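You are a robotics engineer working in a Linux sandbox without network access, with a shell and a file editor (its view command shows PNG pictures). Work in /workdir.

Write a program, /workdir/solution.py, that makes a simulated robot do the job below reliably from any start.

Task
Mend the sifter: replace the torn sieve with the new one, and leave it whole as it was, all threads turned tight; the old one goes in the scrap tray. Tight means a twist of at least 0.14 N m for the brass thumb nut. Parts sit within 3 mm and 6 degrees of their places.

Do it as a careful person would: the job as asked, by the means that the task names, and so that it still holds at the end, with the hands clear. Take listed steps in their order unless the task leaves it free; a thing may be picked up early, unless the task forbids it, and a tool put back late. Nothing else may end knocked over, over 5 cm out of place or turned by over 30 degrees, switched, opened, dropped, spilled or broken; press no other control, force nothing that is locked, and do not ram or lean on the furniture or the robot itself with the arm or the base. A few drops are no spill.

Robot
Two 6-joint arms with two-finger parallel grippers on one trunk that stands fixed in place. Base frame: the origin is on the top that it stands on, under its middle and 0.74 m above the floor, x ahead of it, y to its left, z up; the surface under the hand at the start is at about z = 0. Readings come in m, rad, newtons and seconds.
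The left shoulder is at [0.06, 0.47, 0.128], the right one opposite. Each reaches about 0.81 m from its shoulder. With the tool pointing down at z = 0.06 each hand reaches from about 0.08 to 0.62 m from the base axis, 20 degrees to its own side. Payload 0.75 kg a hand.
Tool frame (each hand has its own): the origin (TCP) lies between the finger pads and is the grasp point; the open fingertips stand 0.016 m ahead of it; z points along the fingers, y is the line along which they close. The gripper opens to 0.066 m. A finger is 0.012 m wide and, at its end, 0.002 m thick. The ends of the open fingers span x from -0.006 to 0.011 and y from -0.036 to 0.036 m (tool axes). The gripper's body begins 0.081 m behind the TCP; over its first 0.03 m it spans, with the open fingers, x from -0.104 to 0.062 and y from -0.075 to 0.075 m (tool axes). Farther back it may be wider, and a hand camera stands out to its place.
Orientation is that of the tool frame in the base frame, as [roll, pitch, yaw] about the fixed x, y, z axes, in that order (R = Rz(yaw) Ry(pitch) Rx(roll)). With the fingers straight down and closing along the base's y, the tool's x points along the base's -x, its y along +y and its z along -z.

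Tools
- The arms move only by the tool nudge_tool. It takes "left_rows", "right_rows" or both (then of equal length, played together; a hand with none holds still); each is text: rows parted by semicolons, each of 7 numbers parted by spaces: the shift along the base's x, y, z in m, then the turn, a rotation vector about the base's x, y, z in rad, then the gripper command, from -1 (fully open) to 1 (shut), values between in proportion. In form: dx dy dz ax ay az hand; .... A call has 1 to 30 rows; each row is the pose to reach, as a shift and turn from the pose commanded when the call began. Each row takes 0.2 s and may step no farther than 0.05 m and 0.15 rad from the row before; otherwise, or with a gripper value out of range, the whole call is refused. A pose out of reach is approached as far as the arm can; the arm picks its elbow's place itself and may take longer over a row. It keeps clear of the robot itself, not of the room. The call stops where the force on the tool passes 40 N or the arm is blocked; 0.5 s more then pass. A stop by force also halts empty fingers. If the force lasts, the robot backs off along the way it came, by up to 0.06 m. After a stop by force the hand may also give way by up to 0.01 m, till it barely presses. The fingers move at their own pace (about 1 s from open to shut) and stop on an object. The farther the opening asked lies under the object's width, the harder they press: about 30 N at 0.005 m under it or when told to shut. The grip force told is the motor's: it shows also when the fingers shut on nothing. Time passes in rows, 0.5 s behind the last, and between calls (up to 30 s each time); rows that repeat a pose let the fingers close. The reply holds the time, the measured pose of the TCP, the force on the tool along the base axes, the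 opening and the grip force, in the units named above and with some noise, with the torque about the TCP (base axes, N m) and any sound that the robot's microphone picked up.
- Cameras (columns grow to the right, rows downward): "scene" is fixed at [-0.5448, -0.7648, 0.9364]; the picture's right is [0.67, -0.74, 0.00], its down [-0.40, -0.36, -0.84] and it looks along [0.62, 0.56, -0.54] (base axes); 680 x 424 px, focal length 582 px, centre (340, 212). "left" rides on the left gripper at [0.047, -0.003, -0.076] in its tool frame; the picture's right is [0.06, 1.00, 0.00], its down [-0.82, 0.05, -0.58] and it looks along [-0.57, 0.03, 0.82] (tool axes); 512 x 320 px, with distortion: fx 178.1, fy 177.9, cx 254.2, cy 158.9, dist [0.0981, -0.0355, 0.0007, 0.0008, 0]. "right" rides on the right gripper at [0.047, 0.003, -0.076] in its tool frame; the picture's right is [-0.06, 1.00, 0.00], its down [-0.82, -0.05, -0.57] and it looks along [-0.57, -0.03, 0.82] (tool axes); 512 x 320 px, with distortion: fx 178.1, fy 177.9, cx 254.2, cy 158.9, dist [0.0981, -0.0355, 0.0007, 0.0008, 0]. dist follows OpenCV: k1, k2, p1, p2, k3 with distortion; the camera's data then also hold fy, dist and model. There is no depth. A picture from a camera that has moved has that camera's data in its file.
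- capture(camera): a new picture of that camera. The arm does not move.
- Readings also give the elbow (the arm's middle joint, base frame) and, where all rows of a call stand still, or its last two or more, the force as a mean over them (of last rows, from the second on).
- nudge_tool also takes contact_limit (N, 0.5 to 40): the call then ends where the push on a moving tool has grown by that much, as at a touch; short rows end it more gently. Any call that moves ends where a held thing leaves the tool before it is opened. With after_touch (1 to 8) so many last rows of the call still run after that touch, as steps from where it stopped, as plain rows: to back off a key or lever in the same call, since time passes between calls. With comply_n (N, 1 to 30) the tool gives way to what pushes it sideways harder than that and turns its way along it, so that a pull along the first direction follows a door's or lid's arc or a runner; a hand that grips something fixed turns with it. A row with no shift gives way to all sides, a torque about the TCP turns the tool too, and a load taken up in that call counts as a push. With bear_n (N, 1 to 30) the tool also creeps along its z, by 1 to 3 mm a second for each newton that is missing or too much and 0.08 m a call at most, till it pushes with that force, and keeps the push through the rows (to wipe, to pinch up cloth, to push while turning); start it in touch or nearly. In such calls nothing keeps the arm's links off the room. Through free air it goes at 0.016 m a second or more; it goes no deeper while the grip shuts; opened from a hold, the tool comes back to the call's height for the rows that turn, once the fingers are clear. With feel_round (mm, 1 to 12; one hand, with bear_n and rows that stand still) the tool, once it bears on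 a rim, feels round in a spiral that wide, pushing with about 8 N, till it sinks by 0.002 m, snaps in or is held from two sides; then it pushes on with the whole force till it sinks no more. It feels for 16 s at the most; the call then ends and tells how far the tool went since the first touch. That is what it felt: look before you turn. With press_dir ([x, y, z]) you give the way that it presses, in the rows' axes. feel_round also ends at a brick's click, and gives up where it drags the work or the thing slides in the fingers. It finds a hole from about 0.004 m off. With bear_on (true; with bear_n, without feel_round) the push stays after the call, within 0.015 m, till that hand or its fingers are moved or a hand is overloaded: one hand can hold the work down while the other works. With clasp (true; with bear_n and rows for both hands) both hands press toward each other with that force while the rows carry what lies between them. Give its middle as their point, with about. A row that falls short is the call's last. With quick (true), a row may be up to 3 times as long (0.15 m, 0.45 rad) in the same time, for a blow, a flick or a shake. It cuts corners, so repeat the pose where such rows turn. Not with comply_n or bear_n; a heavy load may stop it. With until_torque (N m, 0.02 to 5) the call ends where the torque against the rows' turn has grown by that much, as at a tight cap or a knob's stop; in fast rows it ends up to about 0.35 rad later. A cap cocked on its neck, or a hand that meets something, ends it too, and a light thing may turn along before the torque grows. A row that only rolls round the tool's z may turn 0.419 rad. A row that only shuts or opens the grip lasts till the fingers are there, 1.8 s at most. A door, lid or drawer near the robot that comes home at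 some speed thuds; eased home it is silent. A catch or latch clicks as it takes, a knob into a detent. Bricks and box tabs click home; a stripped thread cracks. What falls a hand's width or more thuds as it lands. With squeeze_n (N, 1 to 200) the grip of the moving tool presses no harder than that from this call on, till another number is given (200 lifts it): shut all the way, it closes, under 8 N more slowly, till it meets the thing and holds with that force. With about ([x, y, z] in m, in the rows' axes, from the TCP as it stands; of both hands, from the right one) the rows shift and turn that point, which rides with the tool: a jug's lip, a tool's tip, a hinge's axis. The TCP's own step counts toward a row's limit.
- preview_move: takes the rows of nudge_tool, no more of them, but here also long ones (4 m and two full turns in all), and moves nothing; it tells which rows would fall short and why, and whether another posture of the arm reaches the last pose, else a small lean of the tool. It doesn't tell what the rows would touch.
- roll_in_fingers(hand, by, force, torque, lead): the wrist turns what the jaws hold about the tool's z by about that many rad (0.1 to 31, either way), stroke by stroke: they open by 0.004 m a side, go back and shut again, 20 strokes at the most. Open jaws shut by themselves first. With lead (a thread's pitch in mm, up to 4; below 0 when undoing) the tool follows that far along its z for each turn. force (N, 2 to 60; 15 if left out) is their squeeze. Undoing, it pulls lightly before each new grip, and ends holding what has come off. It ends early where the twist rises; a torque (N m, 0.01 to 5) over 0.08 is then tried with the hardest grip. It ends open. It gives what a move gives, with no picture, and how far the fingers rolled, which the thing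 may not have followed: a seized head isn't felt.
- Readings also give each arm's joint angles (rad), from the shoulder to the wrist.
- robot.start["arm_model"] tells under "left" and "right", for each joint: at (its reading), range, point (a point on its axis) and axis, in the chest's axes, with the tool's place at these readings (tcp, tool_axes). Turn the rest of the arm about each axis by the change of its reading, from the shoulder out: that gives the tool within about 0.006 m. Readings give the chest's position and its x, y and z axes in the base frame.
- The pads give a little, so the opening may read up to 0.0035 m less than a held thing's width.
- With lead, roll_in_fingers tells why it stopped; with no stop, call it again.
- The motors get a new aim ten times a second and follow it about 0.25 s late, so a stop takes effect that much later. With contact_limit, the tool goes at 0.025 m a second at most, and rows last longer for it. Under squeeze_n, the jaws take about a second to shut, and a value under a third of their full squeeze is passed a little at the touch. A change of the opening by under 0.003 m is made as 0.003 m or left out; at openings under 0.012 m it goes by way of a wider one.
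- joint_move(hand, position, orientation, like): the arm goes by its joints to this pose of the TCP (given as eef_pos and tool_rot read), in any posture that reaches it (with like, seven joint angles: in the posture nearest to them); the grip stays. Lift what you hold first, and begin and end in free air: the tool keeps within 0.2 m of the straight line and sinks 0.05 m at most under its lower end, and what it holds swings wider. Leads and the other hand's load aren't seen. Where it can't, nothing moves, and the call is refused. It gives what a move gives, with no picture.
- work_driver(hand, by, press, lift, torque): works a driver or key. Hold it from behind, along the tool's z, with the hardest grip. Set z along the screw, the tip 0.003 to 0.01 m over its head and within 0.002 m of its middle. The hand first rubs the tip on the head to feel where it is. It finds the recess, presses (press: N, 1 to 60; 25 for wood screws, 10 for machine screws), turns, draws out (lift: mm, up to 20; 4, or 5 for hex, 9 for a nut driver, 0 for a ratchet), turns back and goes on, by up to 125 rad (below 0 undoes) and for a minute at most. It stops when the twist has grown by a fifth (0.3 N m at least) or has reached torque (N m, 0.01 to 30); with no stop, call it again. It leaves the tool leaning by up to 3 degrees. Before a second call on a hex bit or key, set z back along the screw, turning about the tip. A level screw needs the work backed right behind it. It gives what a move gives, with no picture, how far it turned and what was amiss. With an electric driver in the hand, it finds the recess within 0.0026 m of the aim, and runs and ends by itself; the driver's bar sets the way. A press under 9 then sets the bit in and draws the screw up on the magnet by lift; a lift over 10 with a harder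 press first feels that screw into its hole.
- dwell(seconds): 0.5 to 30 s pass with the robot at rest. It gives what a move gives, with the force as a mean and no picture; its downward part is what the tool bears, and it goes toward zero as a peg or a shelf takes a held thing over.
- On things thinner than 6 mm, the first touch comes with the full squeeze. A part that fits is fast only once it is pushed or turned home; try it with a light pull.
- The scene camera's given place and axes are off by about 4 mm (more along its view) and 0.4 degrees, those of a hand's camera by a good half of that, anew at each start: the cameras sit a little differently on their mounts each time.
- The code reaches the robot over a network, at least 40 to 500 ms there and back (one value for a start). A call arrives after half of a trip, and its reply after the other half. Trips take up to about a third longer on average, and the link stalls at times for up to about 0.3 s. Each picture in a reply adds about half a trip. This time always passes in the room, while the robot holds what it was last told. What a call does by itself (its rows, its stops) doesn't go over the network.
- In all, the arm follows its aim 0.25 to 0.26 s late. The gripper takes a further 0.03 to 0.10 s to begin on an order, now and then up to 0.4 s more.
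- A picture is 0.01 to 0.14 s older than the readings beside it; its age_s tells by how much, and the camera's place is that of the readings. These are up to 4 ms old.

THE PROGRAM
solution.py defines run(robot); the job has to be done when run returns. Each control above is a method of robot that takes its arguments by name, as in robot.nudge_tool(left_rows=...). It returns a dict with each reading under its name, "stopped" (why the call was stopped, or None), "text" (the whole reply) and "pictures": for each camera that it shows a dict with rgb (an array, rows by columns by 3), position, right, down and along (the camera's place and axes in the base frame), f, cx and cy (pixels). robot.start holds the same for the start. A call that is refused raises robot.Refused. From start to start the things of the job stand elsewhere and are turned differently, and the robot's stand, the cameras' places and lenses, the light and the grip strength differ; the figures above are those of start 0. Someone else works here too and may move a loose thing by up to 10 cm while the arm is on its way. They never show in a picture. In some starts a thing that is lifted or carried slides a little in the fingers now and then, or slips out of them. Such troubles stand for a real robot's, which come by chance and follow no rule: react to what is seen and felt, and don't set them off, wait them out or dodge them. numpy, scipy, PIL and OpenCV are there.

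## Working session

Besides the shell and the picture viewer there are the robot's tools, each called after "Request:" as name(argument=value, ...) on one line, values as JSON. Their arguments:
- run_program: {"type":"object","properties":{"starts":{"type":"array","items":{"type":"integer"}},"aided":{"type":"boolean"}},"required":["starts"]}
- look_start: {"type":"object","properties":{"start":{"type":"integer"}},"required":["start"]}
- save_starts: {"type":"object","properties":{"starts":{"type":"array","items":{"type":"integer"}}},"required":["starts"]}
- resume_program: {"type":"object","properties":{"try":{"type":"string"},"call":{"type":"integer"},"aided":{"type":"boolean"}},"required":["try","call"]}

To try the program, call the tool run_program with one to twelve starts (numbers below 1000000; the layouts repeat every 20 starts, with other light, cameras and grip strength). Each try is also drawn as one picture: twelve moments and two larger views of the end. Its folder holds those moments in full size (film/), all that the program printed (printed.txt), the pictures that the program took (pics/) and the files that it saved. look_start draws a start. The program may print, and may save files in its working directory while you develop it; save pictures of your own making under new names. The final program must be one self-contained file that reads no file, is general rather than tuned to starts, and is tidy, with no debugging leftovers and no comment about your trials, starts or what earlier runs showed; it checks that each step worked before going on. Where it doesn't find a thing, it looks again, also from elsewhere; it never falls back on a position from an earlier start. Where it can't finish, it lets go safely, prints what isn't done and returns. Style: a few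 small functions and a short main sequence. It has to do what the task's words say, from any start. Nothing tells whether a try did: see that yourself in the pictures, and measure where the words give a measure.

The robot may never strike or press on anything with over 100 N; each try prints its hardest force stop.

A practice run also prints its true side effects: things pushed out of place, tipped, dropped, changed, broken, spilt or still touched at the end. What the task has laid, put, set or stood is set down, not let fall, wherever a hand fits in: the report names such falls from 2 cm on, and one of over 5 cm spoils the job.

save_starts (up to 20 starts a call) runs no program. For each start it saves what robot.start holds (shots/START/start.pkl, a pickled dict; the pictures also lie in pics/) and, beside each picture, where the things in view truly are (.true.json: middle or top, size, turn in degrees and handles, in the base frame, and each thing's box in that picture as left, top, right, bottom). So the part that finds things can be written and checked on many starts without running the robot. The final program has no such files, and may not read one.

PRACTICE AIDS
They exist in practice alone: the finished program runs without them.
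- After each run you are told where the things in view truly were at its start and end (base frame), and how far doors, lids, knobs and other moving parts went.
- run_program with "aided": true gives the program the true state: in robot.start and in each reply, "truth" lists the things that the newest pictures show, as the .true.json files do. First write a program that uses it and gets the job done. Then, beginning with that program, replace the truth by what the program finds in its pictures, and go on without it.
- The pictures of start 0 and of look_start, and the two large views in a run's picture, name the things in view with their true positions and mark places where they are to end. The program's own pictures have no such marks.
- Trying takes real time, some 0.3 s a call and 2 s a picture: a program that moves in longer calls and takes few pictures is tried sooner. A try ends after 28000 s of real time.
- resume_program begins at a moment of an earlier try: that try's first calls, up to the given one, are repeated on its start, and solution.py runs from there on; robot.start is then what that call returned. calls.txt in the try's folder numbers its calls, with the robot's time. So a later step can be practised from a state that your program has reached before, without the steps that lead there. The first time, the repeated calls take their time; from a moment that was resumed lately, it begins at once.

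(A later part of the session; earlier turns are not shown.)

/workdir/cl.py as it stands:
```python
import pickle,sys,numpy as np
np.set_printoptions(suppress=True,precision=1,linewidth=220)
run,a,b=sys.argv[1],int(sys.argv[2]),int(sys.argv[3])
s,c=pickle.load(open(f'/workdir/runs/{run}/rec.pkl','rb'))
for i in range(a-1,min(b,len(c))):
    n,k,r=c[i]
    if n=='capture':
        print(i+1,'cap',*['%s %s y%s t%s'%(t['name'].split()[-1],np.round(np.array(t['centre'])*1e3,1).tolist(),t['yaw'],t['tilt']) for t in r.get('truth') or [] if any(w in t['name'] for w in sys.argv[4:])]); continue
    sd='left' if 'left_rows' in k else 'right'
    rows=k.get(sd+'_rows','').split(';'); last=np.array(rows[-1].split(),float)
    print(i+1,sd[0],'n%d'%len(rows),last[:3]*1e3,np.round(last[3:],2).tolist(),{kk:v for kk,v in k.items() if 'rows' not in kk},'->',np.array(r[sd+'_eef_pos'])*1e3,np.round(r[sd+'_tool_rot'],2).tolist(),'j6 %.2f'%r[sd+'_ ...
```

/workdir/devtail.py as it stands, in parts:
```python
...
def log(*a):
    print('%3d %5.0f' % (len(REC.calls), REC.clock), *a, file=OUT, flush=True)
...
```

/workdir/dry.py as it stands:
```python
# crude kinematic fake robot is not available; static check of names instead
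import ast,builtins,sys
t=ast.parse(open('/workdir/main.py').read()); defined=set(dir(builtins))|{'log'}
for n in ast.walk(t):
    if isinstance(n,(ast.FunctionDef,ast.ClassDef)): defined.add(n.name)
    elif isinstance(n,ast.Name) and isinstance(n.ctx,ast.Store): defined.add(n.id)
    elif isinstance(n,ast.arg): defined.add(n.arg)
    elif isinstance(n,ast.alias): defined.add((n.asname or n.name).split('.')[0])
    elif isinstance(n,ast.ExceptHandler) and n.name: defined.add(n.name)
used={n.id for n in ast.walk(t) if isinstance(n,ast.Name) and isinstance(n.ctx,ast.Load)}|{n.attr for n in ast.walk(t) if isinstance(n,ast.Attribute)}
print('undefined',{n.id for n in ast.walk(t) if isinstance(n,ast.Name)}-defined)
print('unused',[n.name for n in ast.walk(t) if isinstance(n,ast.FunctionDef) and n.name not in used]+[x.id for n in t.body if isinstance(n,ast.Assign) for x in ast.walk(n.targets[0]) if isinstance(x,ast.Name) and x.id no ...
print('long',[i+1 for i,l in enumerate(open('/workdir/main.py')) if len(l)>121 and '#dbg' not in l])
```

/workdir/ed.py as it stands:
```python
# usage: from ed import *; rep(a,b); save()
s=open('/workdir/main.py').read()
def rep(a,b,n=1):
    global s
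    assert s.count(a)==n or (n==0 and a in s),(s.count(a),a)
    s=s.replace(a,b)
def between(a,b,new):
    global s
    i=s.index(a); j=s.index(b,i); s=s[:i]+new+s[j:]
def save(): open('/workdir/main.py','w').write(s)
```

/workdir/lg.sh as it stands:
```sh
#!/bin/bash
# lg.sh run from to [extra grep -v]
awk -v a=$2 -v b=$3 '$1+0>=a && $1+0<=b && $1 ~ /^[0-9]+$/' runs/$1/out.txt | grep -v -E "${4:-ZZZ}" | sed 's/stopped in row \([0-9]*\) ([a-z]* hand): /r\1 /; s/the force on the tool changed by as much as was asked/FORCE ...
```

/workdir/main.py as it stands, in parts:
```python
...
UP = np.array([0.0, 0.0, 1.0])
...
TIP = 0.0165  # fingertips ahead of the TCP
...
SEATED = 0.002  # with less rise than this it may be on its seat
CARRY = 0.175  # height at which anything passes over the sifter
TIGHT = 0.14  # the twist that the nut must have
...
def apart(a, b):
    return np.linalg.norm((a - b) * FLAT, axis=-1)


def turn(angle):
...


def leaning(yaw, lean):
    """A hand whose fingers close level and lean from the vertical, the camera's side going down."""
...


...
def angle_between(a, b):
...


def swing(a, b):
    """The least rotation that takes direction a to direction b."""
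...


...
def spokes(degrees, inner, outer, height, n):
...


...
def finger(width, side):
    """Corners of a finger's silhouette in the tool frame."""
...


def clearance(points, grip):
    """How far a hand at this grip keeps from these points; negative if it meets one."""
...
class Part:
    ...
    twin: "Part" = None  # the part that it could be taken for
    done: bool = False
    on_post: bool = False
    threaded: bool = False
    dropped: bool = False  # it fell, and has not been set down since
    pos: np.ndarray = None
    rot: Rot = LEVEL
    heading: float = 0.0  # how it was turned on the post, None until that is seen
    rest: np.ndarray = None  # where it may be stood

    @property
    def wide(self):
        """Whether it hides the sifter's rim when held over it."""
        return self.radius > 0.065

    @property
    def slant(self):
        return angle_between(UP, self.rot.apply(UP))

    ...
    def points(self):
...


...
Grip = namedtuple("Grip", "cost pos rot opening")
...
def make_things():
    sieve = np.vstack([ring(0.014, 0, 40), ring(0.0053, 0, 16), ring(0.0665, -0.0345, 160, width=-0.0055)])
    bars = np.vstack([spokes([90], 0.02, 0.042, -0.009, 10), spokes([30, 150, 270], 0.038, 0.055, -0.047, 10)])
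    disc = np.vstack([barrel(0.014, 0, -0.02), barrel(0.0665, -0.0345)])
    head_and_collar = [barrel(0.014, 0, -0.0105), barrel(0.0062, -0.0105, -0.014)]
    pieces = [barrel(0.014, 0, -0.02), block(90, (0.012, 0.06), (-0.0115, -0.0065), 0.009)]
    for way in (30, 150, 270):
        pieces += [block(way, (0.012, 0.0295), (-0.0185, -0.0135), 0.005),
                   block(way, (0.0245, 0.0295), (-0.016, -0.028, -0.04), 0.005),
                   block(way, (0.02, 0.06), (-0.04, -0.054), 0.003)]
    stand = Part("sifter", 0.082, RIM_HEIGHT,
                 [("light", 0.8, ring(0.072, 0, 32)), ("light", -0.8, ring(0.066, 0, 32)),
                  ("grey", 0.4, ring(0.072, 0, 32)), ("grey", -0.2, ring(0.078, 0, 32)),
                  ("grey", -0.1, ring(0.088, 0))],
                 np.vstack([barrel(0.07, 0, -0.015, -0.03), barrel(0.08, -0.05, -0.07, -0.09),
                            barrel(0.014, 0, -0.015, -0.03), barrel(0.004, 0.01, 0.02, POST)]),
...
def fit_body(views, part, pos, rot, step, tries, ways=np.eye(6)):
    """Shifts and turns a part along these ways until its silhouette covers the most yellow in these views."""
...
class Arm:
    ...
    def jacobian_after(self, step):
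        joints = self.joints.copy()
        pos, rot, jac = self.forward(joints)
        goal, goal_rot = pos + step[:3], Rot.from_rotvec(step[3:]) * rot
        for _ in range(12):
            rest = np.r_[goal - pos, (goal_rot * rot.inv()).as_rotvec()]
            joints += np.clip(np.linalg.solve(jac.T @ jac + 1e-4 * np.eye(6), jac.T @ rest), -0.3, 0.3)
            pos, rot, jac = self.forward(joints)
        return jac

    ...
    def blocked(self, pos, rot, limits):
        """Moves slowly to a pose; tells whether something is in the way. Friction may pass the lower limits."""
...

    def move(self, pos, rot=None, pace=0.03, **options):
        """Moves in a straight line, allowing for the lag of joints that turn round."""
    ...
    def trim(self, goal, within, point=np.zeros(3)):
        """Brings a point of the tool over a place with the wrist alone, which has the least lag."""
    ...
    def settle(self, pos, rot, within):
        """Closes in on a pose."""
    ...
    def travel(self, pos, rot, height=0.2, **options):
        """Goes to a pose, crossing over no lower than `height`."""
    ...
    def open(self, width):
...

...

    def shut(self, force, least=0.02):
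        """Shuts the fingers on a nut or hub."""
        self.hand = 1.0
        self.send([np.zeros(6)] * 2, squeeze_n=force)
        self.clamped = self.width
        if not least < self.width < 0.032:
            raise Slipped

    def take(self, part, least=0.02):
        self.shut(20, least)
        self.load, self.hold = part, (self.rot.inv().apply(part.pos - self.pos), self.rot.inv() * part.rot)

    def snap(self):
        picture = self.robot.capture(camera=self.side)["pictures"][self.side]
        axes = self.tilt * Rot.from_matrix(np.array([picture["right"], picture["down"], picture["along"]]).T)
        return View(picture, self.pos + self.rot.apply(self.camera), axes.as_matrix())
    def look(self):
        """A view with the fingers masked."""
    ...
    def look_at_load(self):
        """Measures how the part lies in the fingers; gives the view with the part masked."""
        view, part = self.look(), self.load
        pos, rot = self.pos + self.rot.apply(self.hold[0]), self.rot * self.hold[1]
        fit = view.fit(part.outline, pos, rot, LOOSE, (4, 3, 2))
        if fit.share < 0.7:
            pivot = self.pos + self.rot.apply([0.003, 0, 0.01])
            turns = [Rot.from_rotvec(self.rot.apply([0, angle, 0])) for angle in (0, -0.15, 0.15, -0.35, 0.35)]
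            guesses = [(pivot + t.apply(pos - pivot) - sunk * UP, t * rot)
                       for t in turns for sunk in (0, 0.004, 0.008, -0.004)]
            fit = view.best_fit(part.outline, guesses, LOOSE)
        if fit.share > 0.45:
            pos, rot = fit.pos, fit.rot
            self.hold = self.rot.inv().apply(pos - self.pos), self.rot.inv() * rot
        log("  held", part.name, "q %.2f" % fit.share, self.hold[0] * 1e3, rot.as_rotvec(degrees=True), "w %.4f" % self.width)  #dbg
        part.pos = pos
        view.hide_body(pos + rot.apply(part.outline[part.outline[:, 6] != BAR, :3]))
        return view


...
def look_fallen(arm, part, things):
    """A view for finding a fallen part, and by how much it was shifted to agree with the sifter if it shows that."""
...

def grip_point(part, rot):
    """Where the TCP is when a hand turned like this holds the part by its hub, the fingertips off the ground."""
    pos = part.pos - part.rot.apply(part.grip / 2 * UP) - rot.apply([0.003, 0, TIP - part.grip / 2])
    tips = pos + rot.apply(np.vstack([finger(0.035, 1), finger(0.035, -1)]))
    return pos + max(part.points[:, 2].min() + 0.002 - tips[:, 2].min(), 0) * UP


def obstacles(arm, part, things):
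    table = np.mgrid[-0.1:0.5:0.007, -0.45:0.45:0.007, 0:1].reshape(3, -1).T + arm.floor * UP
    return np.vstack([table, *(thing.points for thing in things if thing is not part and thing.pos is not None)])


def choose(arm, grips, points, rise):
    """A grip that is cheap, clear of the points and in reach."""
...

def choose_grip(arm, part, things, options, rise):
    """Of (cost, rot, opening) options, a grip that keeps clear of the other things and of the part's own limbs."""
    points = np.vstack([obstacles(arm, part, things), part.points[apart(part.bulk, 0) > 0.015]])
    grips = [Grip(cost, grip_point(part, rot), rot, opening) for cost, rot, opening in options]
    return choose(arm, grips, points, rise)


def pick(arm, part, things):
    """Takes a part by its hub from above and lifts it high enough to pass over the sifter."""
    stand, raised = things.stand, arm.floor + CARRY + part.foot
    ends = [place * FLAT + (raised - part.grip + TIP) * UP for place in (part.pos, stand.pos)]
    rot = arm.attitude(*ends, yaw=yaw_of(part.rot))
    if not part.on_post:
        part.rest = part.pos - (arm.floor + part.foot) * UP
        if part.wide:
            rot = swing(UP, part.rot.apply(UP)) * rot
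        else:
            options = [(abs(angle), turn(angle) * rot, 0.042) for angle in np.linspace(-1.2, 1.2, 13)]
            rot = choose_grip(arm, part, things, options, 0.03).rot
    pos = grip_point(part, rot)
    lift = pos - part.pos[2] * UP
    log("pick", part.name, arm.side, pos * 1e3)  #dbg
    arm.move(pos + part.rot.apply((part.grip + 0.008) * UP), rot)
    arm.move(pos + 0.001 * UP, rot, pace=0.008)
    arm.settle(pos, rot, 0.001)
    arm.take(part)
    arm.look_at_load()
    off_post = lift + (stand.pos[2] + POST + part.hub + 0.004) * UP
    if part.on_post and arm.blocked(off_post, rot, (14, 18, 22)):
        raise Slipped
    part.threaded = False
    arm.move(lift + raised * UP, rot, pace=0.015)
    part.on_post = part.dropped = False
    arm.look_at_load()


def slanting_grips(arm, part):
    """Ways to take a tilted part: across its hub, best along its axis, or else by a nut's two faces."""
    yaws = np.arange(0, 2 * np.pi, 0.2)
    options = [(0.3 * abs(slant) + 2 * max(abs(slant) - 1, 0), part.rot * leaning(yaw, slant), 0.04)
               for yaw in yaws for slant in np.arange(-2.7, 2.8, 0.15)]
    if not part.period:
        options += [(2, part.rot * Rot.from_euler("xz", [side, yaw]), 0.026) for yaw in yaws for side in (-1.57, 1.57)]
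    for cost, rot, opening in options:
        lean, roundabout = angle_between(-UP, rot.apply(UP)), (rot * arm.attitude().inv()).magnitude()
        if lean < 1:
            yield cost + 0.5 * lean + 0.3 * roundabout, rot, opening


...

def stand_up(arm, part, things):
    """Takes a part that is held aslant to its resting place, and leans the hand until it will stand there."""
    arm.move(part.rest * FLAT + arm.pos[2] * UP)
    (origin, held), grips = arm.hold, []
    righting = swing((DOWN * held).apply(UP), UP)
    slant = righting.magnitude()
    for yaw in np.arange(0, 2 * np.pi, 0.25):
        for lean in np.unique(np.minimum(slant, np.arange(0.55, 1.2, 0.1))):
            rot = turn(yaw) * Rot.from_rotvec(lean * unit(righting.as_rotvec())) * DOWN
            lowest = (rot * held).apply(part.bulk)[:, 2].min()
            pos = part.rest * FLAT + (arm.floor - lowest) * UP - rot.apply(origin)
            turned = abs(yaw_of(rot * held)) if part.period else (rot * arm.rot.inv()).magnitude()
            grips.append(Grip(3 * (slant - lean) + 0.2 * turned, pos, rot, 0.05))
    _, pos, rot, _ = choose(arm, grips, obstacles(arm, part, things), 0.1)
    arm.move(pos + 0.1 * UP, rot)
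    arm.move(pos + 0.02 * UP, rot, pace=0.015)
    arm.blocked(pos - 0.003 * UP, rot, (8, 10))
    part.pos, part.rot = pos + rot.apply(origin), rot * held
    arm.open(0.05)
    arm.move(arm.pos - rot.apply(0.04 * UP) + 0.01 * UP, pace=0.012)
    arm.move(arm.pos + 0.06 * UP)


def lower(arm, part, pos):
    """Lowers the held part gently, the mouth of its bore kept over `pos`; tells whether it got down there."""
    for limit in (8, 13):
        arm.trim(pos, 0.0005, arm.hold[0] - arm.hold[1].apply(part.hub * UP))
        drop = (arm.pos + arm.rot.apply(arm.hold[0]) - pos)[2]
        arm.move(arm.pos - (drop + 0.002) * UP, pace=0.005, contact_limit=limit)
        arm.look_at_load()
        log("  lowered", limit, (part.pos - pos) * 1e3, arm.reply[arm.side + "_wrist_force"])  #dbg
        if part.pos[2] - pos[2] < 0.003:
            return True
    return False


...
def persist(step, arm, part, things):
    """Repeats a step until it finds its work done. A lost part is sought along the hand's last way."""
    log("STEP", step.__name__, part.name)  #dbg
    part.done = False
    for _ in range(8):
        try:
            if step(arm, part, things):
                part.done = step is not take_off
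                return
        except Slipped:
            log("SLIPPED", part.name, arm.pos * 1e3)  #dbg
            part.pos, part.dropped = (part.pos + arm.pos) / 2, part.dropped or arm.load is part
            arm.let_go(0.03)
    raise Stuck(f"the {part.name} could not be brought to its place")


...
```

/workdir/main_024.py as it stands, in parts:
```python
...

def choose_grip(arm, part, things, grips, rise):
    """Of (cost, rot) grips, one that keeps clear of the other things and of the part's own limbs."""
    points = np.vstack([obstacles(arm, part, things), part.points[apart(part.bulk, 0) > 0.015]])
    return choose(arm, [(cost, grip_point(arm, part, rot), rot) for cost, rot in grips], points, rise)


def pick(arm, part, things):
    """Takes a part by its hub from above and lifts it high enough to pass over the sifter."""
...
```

View /workdir/tmp/a.png

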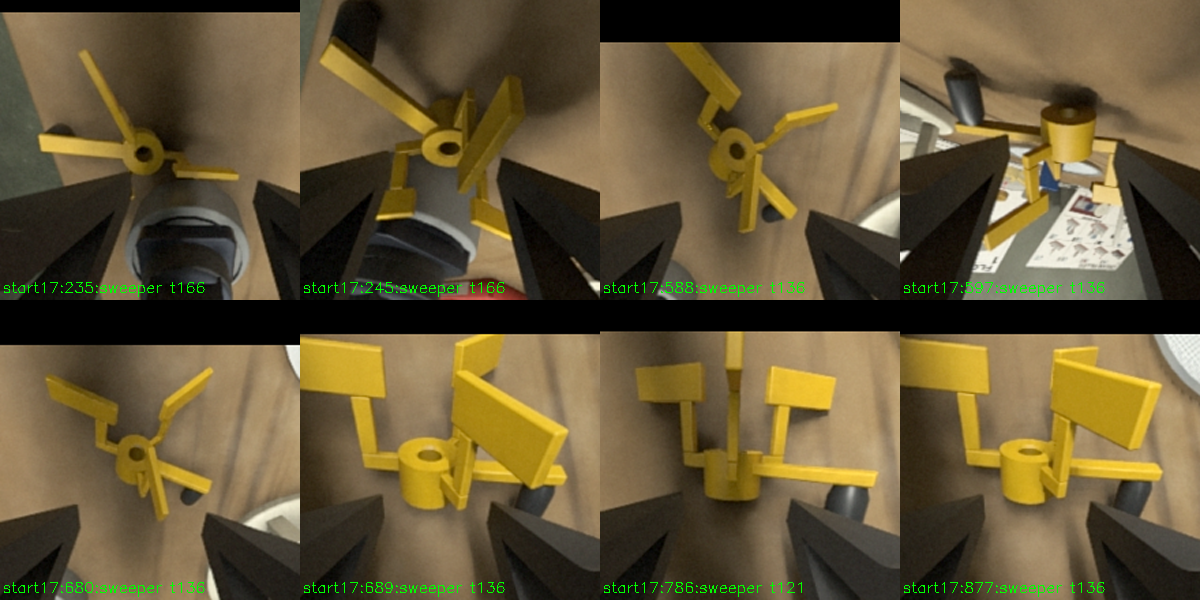

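```bash
cd /workdir && ./lg.sh 025_start16 540 585 "trimmed|glimpse|held|level" | sed 's/T new.*nut/T nut/; s/torn.*//' | cut -c1-140; python3 cl.py 025_start16 566 573 nut | cut -c1-200; python3 cl.py 025_start16 212 222 nut | cut -c1-200
```

```text
546 863 screw 0 False False wound 2.62 w 0.0270 [0.09, 0.07, 0.12] [-0.9, -3.0, -3.2]
548 869 wobble [-10.2 8.78 -0.52] -5.2
549 869 T nut [311, -18, 137] 35.0 0 
549 869 measure sifter q 0.95 [314.42 -20.3 102.46] [0. 0. -0.]
549 869 on post? thumb nut q 0.90 s 0.50 [-0.17 -0.15 4.71] -0.0
554 880 screw 1 False False wound 2.62 w 0.0256 [0.11, -0.02, 0.1] [2.1, 1.1, -5.8]
556 885 wobble [-15.74 -2.03 -0.52] -5.2
557 885 T nut [311, -18, 136] 113.0 0 
557 885 measure sifter q 0.93 [314.6 -20.18 102.66] [0. 0. -0.]
557 885 on post? thumb nut q 0.95 s 0.50 [-0.09 -0.11 4.03] -0.0
563 896 screw 2 False False wound 2.61 w 0.0274 [0.1, -0.06, 0.04] [-1.0, -0.2, -2.6]
565 900 wobble [-4.75 9.71 -0.41] -5.2
566 900 T nut [311, -18, 135] 175.0 0 
566 900 measure sifter q 0.93 [314.61 -20.07 103.04] [0. 0. -0.]
566 900 on post? thumb nut q 0.90 s 0.50 [-0.17 -0.09 3.04] -0.0
572 910 SLIPPED thumb nut [314.9 -20.2 158.2]
578 920 T nut [311, -18, 135] -174.0 0 
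578 920 measure sifter q 0.95 [314.41 -20.07 103.25] [-0.09 0.1 0. ]
579 920 T nut [311, -18, 135] -174.0 0 
579 920 on post? thumb nut q 0.92 s 0.50 [-0.05 -0.27 4.15] -0.0
583 927 wobble [-11.66 11.2 -0.49] -2.1
584 927 T nut [311, -18, 135] -174.0 0 
584 927 measure sifter q 0.91 [314.62 -20.1 102.7 ] [0. 0. 0.]
584 927 on post? thumb nut q 0.95 s 0.50 [-0.1 -0.2 3.59] -0.0
566 cap nut [311.0, -18.0, 135.0] y175.0 t0
567 r n2 [  0.9   3.6 -20.8] [-0.02, 0.01, -0.0, -0.27] {} -> [316.2 -20.1 140.2] [3.1, 0.01, 0.52] j6 -2.59 w42.1 [-1.6, -3.6, 0.2] 
568 r n2 [-4.3  1.1 17.2] [0.03, -0.02, -0.0, -0.27] {} -> [314.7 -18.3 143.2] [3.1, -0.0, 0.52] j6 -2.59 w42.1 [2.5, 2.6, -0.3] 
569 r n2 [-0.6 -2.6  4.3] [-0.0, 0.0, -0.01, -0.27] {} -> [312.8 -21.1 146.4] [3.09, 0.01, 0.51] j6 -2.58 w42.1 [0.9, 1.1, -0.6] 
570 r n2 [3.2 0.6 6. ] [0.02, -0.01, -0.01, -0.27] {} -> [314.5 -19.  154.8] [3.11, -0.02, 0.51] j6 -2.58 w42.1 [3.0, 3.5, 0.0] 
571 r n2 [ 0.  -1.8  0. ] [-0.01, -0.0, -0.0, -0.27] {} -> [314.6 -19.8 155.5] [3.1, -0.02, 0.5] j6 -2.57 w42.1 [2.0, 3.3, -0.1] 
572 r n2 [0. 0. 0.] [0.0, 0.0, 0.0, 1.0] {'squeeze_n': 16} -> [314.9 -20.2 158.2] [3.11, -0.02, 0.5] j6 -2.57 w0.0 [1.8, 3.1, 0.8] stopped in row 2 (right hand): the held thing left the tool;
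573 r n2 [0. 0. 0.] [0.0, 0.0, 0.0, -0.52] {} -> [315.  -19.9 158.1] [3.11, -0.02, 0.5] j6 -2.57 w50.4 [1.9, 2.3, 0.4] 
212 r n2 [0. 0. 0.] [0.0, 0.0, 0.0, -0.21] {} -> [285.9 -40.6 127.1] [-3.0, -0.15, -2.63] j6 0.58 w41.0 [2.3, 5.3, 1.1] 
213 r n2 [-0.2 -2.3 -4.7] [-0.01, 0.0, 0.0, -0.21] {} -> [285.9 -42.3 122. ] [-3.0, -0.15, -2.63] j6 0.58 w41.0 [3.5, 5.7, 0.1] 
214 r n7 [ -2.8  -5.6 -29.1] [-0.0, 0.01, 0.0, -0.21] {'contact_limit': 10} -> [285.2 -46.2 101.9] [-3.01, -0.13, -2.62] j6 0.57 w40.7 [4.5, 9.5, 3.3] 
215 r n2 [-2.  -2.1  0.5] [-0.01, 0.01, -0.0, -0.21] {} -> [285.3 -46.4 101.9] [-3.01, -0.13, -2.62] j6 0.57 w40.3 [4.9, 7.2, -4.5] 
216 r n2 [-1.8 -1.2  0.3] [-0.01, 0.01, -0.0, -0.21] {} -> [285.5 -46.6 102. ] [-3.02, -0.14, -2.63] j6 0.57 w40.0 [9.8, 15.6, 0.3] 
217 r n2 [-1.9 -1.   0.3] [-0.01, 0.01, -0.0, -0.21] {} -> [285.4 -46.6 102. ] [-3.02, -0.14, -2.62] j6 0.57 w40.0 [8.8, 15.1, -1.6] 
218 r n2 [-2.4 -1.2  0.4] [-0.01, 0.01, -0.0, -0.21] {} -> [284.9 -47.4 102.8] [-3.03, -0.15, -2.63] j6 0.57 w40.0 [8.2, 13.4, -4.0] 
219 r n2 [-1.4 -0.4  0.2] [-0.0, 0.01, -0.0, -0.21] {} -> [281.1 -51.2 103.4] [-3.02, -0.17, -2.63] j6 0.57 w40.3 [6.7, 10.6, 0.5] 
220 r n2 [0. 0. 0.] [0.0, 0.0, 0.0, 1.0] {'squeeze_n': 20} -> [281.  -55.9 104.6] [-3.01, -0.19, -2.64] j6 0.57 w20.9 [4.6, 7.5, 3.7] 
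221 r n11 [ 2.3  9.5 92.4] [0.0, -0.03, 0.02, 1.0] {} -> [276.5 -54.4 124.5] [-3.0, -0.2, -2.63] j6 0.57 w0.0 [-0.2, 1.4, 0.9] stopped in row 3 (right hand): the held thing left the tool;
222 r n2 [0. 0. 0.] [0.0, 0.0, 0.0, -0.52] {} -> [276.7 -54.6 124.5] [-3.0, -0.2, -2.63] j6 0.57 w49.7 [0.4, -0.2, 0.2] 
```

```bash
cd /workdir && python3 - <<'E'
from ed import *
rep('''    def shut(self, force, least=0.02):
        """Shuts the fingers on a nut or hub."""''','''    def shut(self, force, least=0.02, most=0.032):
        """Shuts the fingers, by default on something as wide as a nut or hub."""''')
rep("if not least < self.width < 0.032:","if not least <= self.width < most:")
rep('''    def take(self, part, least=0.02):
        self.shut(20, least)''','''    def take(self, part, *widths):
        self.shut(20, *widths)''')
rep('''        self.load, self.hold = part, (self.rot.inv().apply(part.pos - self.pos), self.rot.inv() * part.rot)
''','''        self.load, self.hold = part, (self.rot.inv().apply(part.pos - self.pos), self.rot.inv() * part.rot)

    def load_pose(self):
        return self.pos + self.rot.apply(self.hold[0]), self.rot * self.hold[1]
''')
rep('''        pos, rot = self.pos + self.rot.apply(self.hold[0]), self.rot * self.hold[1]
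        fit = view.fit''','''        pos, rot = self.load_pose()
        fit = view.fit''')
rep("drop = (arm.pos + arm.rot.apply(arm.hold[0]) - pos)[2]","drop = (arm.load_pose()[0] - pos)[2]")
rep('''    rest: np.ndarray = None  # where it may be stood
''','''    rest: np.ndarray = None  # where it may be stood
    tried: tuple = ()  # the grips with which it was to be picked up after a fall
''')
rep('''    for way in (30, 150, 270):
        pieces''','''    for way in BLADES:
        pieces''')
rep("spokes([30, 150, 270], 0.038","spokes(BLADES, 0.038")
rep('''CARRY = 0.175 ''','''BLADES = (30, 150, 270)  # directions of the sweeper's blades in degrees; its crank is at 90
CARRY = 0.175 ''')
between('def grip_point(','def obstacles(','''def grip_point(part, rot, spot=None):
    """Where the TCP is when a hand turned like this holds the part at a spot, by default its hub."""
    spot = -part.grip / 2 * UP if spot is None else spot
    pos = part.pos + part.rot.apply(spot) - rot.apply([0.003, 0, TIP - part.grip / 2])
    tips = pos + rot.apply(np.vstack([finger(0.035, 1), finger(0.035, -1)]))
    return pos + max(part.points[:, 2].min() + 0.002 - tips[:, 2].min(), 0) * UP


''')
between('def choose_grip(','def pick(','''def choose_grip(arm, part, things, grips, rise):
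    """A grip that keeps clear of the other things and of the part's own limbs."""
    limbs = part.points[apart(part.bulk, 0) > 0.015]
    return choose(arm, grips, np.vstack([obstacles(arm, part, things), limbs]), rise)


''')
rep('''            options = [(abs(angle), turn(angle) * rot, 0.042) for angle in np.linspace(-1.2, 1.2, 13)]
            rot = choose_grip(arm, part, things, options, 0.03).rot
''','''            turned = {angle: turn(angle) * rot for angle in np.linspace(-1.2, 1.2, 13)}
            grips = [Grip(abs(angle), grip_point(part, way), way, 0.042) for angle, way in turned.items()]
            rot = choose_grip(arm, part, things, grips, 0.03).rot
''')
between('def slanting_grips(','def stand_up(','''def holds(part):
    """(cost, spot, rot, opening) of the ways to hold a part: across its hub, by a blade, or by a nut's faces."""
    for slant in np.arange(-2.7, 2.8, 0.1):
        cost = 0.3 * abs(slant) + 2 * max(abs(slant) - 1, 0)  # what is held along its axis is easiest to stand up
        for yaw in np.arange(0, 2 * np.pi, 0.2):
            yield cost, None, leaning(yaw, slant), 0.04
        for way in np.radians(BLADES if part.period else []):
            for yaw in (way, way + np.pi):
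                yield cost + 0.5, turn(way).apply([0.045, 0, -0.047]), leaning(yaw, slant), 0.028
    for yaw in [] if part.period else np.arange(0, 2 * np.pi, 0.1):
        for side in (-np.pi / 2, np.pi / 2):
            yield 2, None, Rot.from_euler("xz", [side, yaw]), 0.026


def slanting_grips(arm, part):
    """Grips on a fallen part that come from above. Those like one already tried cost more."""
    for cost, spot, rot, opening in holds(part):
        rot = part.rot * rot
        lean = angle_between(-UP, rot.apply(UP))
        if lean < 1:
            pos, roundabout = grip_point(part, rot, spot), (rot * arm.attitude().inv()).magnitude()
            tries = sum(apart(pos, old.pos) < 0.015 and (rot * old.rot.inv()).magnitude() < 0.5 for old in part.tried)
            yield Grip(cost + 0.5 * lean + 0.3 * roundabout + tries, pos, rot, opening)


def sight_fallen(arm, part, things):
    """Measures from near how far a fallen part lies off the place where it was found."""
    view, shift = look_fallen(arm, part, things)
    across_view = np.c_[swing(UP, part.pos - view.place).apply(np.eye(3)[:2]), np.zeros((2, 3))]
    _, share, pos, _ = fit_body([view], part, part.pos, part.rot, 0.005, 100, across_view)
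    log("  near q %.2f" % share, (pos - part.pos) * 1e3, "axis", part.rot.apply(UP), "shift", shift * 1e3)  #dbg
    if share < 0 or np.linalg.norm(pos - part.pos) > 0.025:
        raise Slipped
    return pos - shift - part.pos


def pick_fallen(arm, part, things):
    """Takes a fallen part and lifts it clear."""
    rise = arm.floor + CARRY - part.points[:, 2].min()
    _, pos, rot, opening = grip = choose_grip(arm, part, things, slanting_grips(arm, part), rise)
    part.tried += (grip,)
    arm.travel(pos - rot.apply(0.08 * UP), rot, 0.225)
    arm.open(0.042)
    arm.move(pos - rot.apply(0.035 * UP), rot, pace=0.012, contact_limit=20)
    off = sight_fallen(arm, part, things)
    part.pos, pos = part.pos + off, pos + off
    arm.open(opening)
    arm.settle(pos - rot.apply(0.03 * UP), rot, 0.0015)
    arm.blocked(pos, rot, (10, 14))
    if np.linalg.norm(pos - arm.pos) > 0.008:
        raise Slipped
    arm.trim(pos, 0.0015)
    arm.take(part, -0.001, opening - 0.002)
    arm.move(pos + rise * UP, rot, pace=0.01)
    log("  lifted q %.2f" % fit_body([arm.look()], part, *arm.load_pose(), 0.003, 30).share, "w %.4f" % arm.width)  #dbg
    if arm.width < 0.009 and fit_body([arm.look()], part, *arm.load_pose(), 0.003, 30).share < 0.2:
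        raise Slipped


''')
rep('''    arm.open(0.05)
    arm.move(arm.pos - rot.apply(0.04 * UP) + 0.01 * UP, pace=0.012)''','''    arm.open(arm.clamped + 0.022)
    arm.move(arm.pos - rot.apply(0.04 * UP) + 0.01 * UP, pace=0.012)''')
rep('''    arm.move(arm.pos + 0.06 * UP)
''','''    arm.move(arm.pos + 0.06 * UP)
    arm.open(0.05)
''')
rep("    for _ in range(8):\n        try:\n            if step","    for _ in range(12):\n        try:\n            if step")
save()
E
python3 dry.py; grep -n "width" runs/025_start17/out.txt | head -0; python3 - <<'E'
import main as M,numpy as np,time
T=M.make_things(); 
class A: 
    def attitude(s): return M.leaning(-1.57,0)
for p in (T.sweeper,T.nut):
    p.pos=np.array([.1,.14,.012]); p.rot=M.swing(M.UP,np.array([-.12,-.71,-.69]))
    t=time.time(); g=list(M.slanting_grips(A(),p)); table=np.mgrid[-0.1:0.5:0.007, -0.45:0.45:0.007, 0:1].reshape(3,-1).T
    pts=np.vstack([table,p.points[M.apart(p.bulk,0)>.015]])
    for x in sorted(g,key=lambda g:.004*g.cost-min(M.clearance(pts,g),.008))[:4]: print(np.round([x.cost,1e3*M.clearance(pts,x),x.opening],3),np.round(x.rot.apply(M.UP),2))
    print(len(g),time.time()-t)
E
```

```text
undefined set()
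unused ['run', '__init__', '__init__']
long []
[3.389 5.5   0.028] [-0.7   0.39 -0.61]
[3.568 5.5   0.028] [-0.69  0.3  -0.66]
[3.751 5.5   0.028] [-0.67  0.22 -0.71]
[3.783 5.5   0.028] [-0.7   0.47 -0.55]
399 0.3267815113067627
[2.428 6.766 0.04 ] [ 0.15  0.57 -0.8 ]
[2.43  6.769 0.04 ] [-0.04  0.6  -0.8 ]
[2.585 6.847 0.04 ] [ 0.13  0.79 -0.59]
[2.58  6.637 0.04 ] [ 0.14  0.49 -0.86]
364 0.21759796142578125
```

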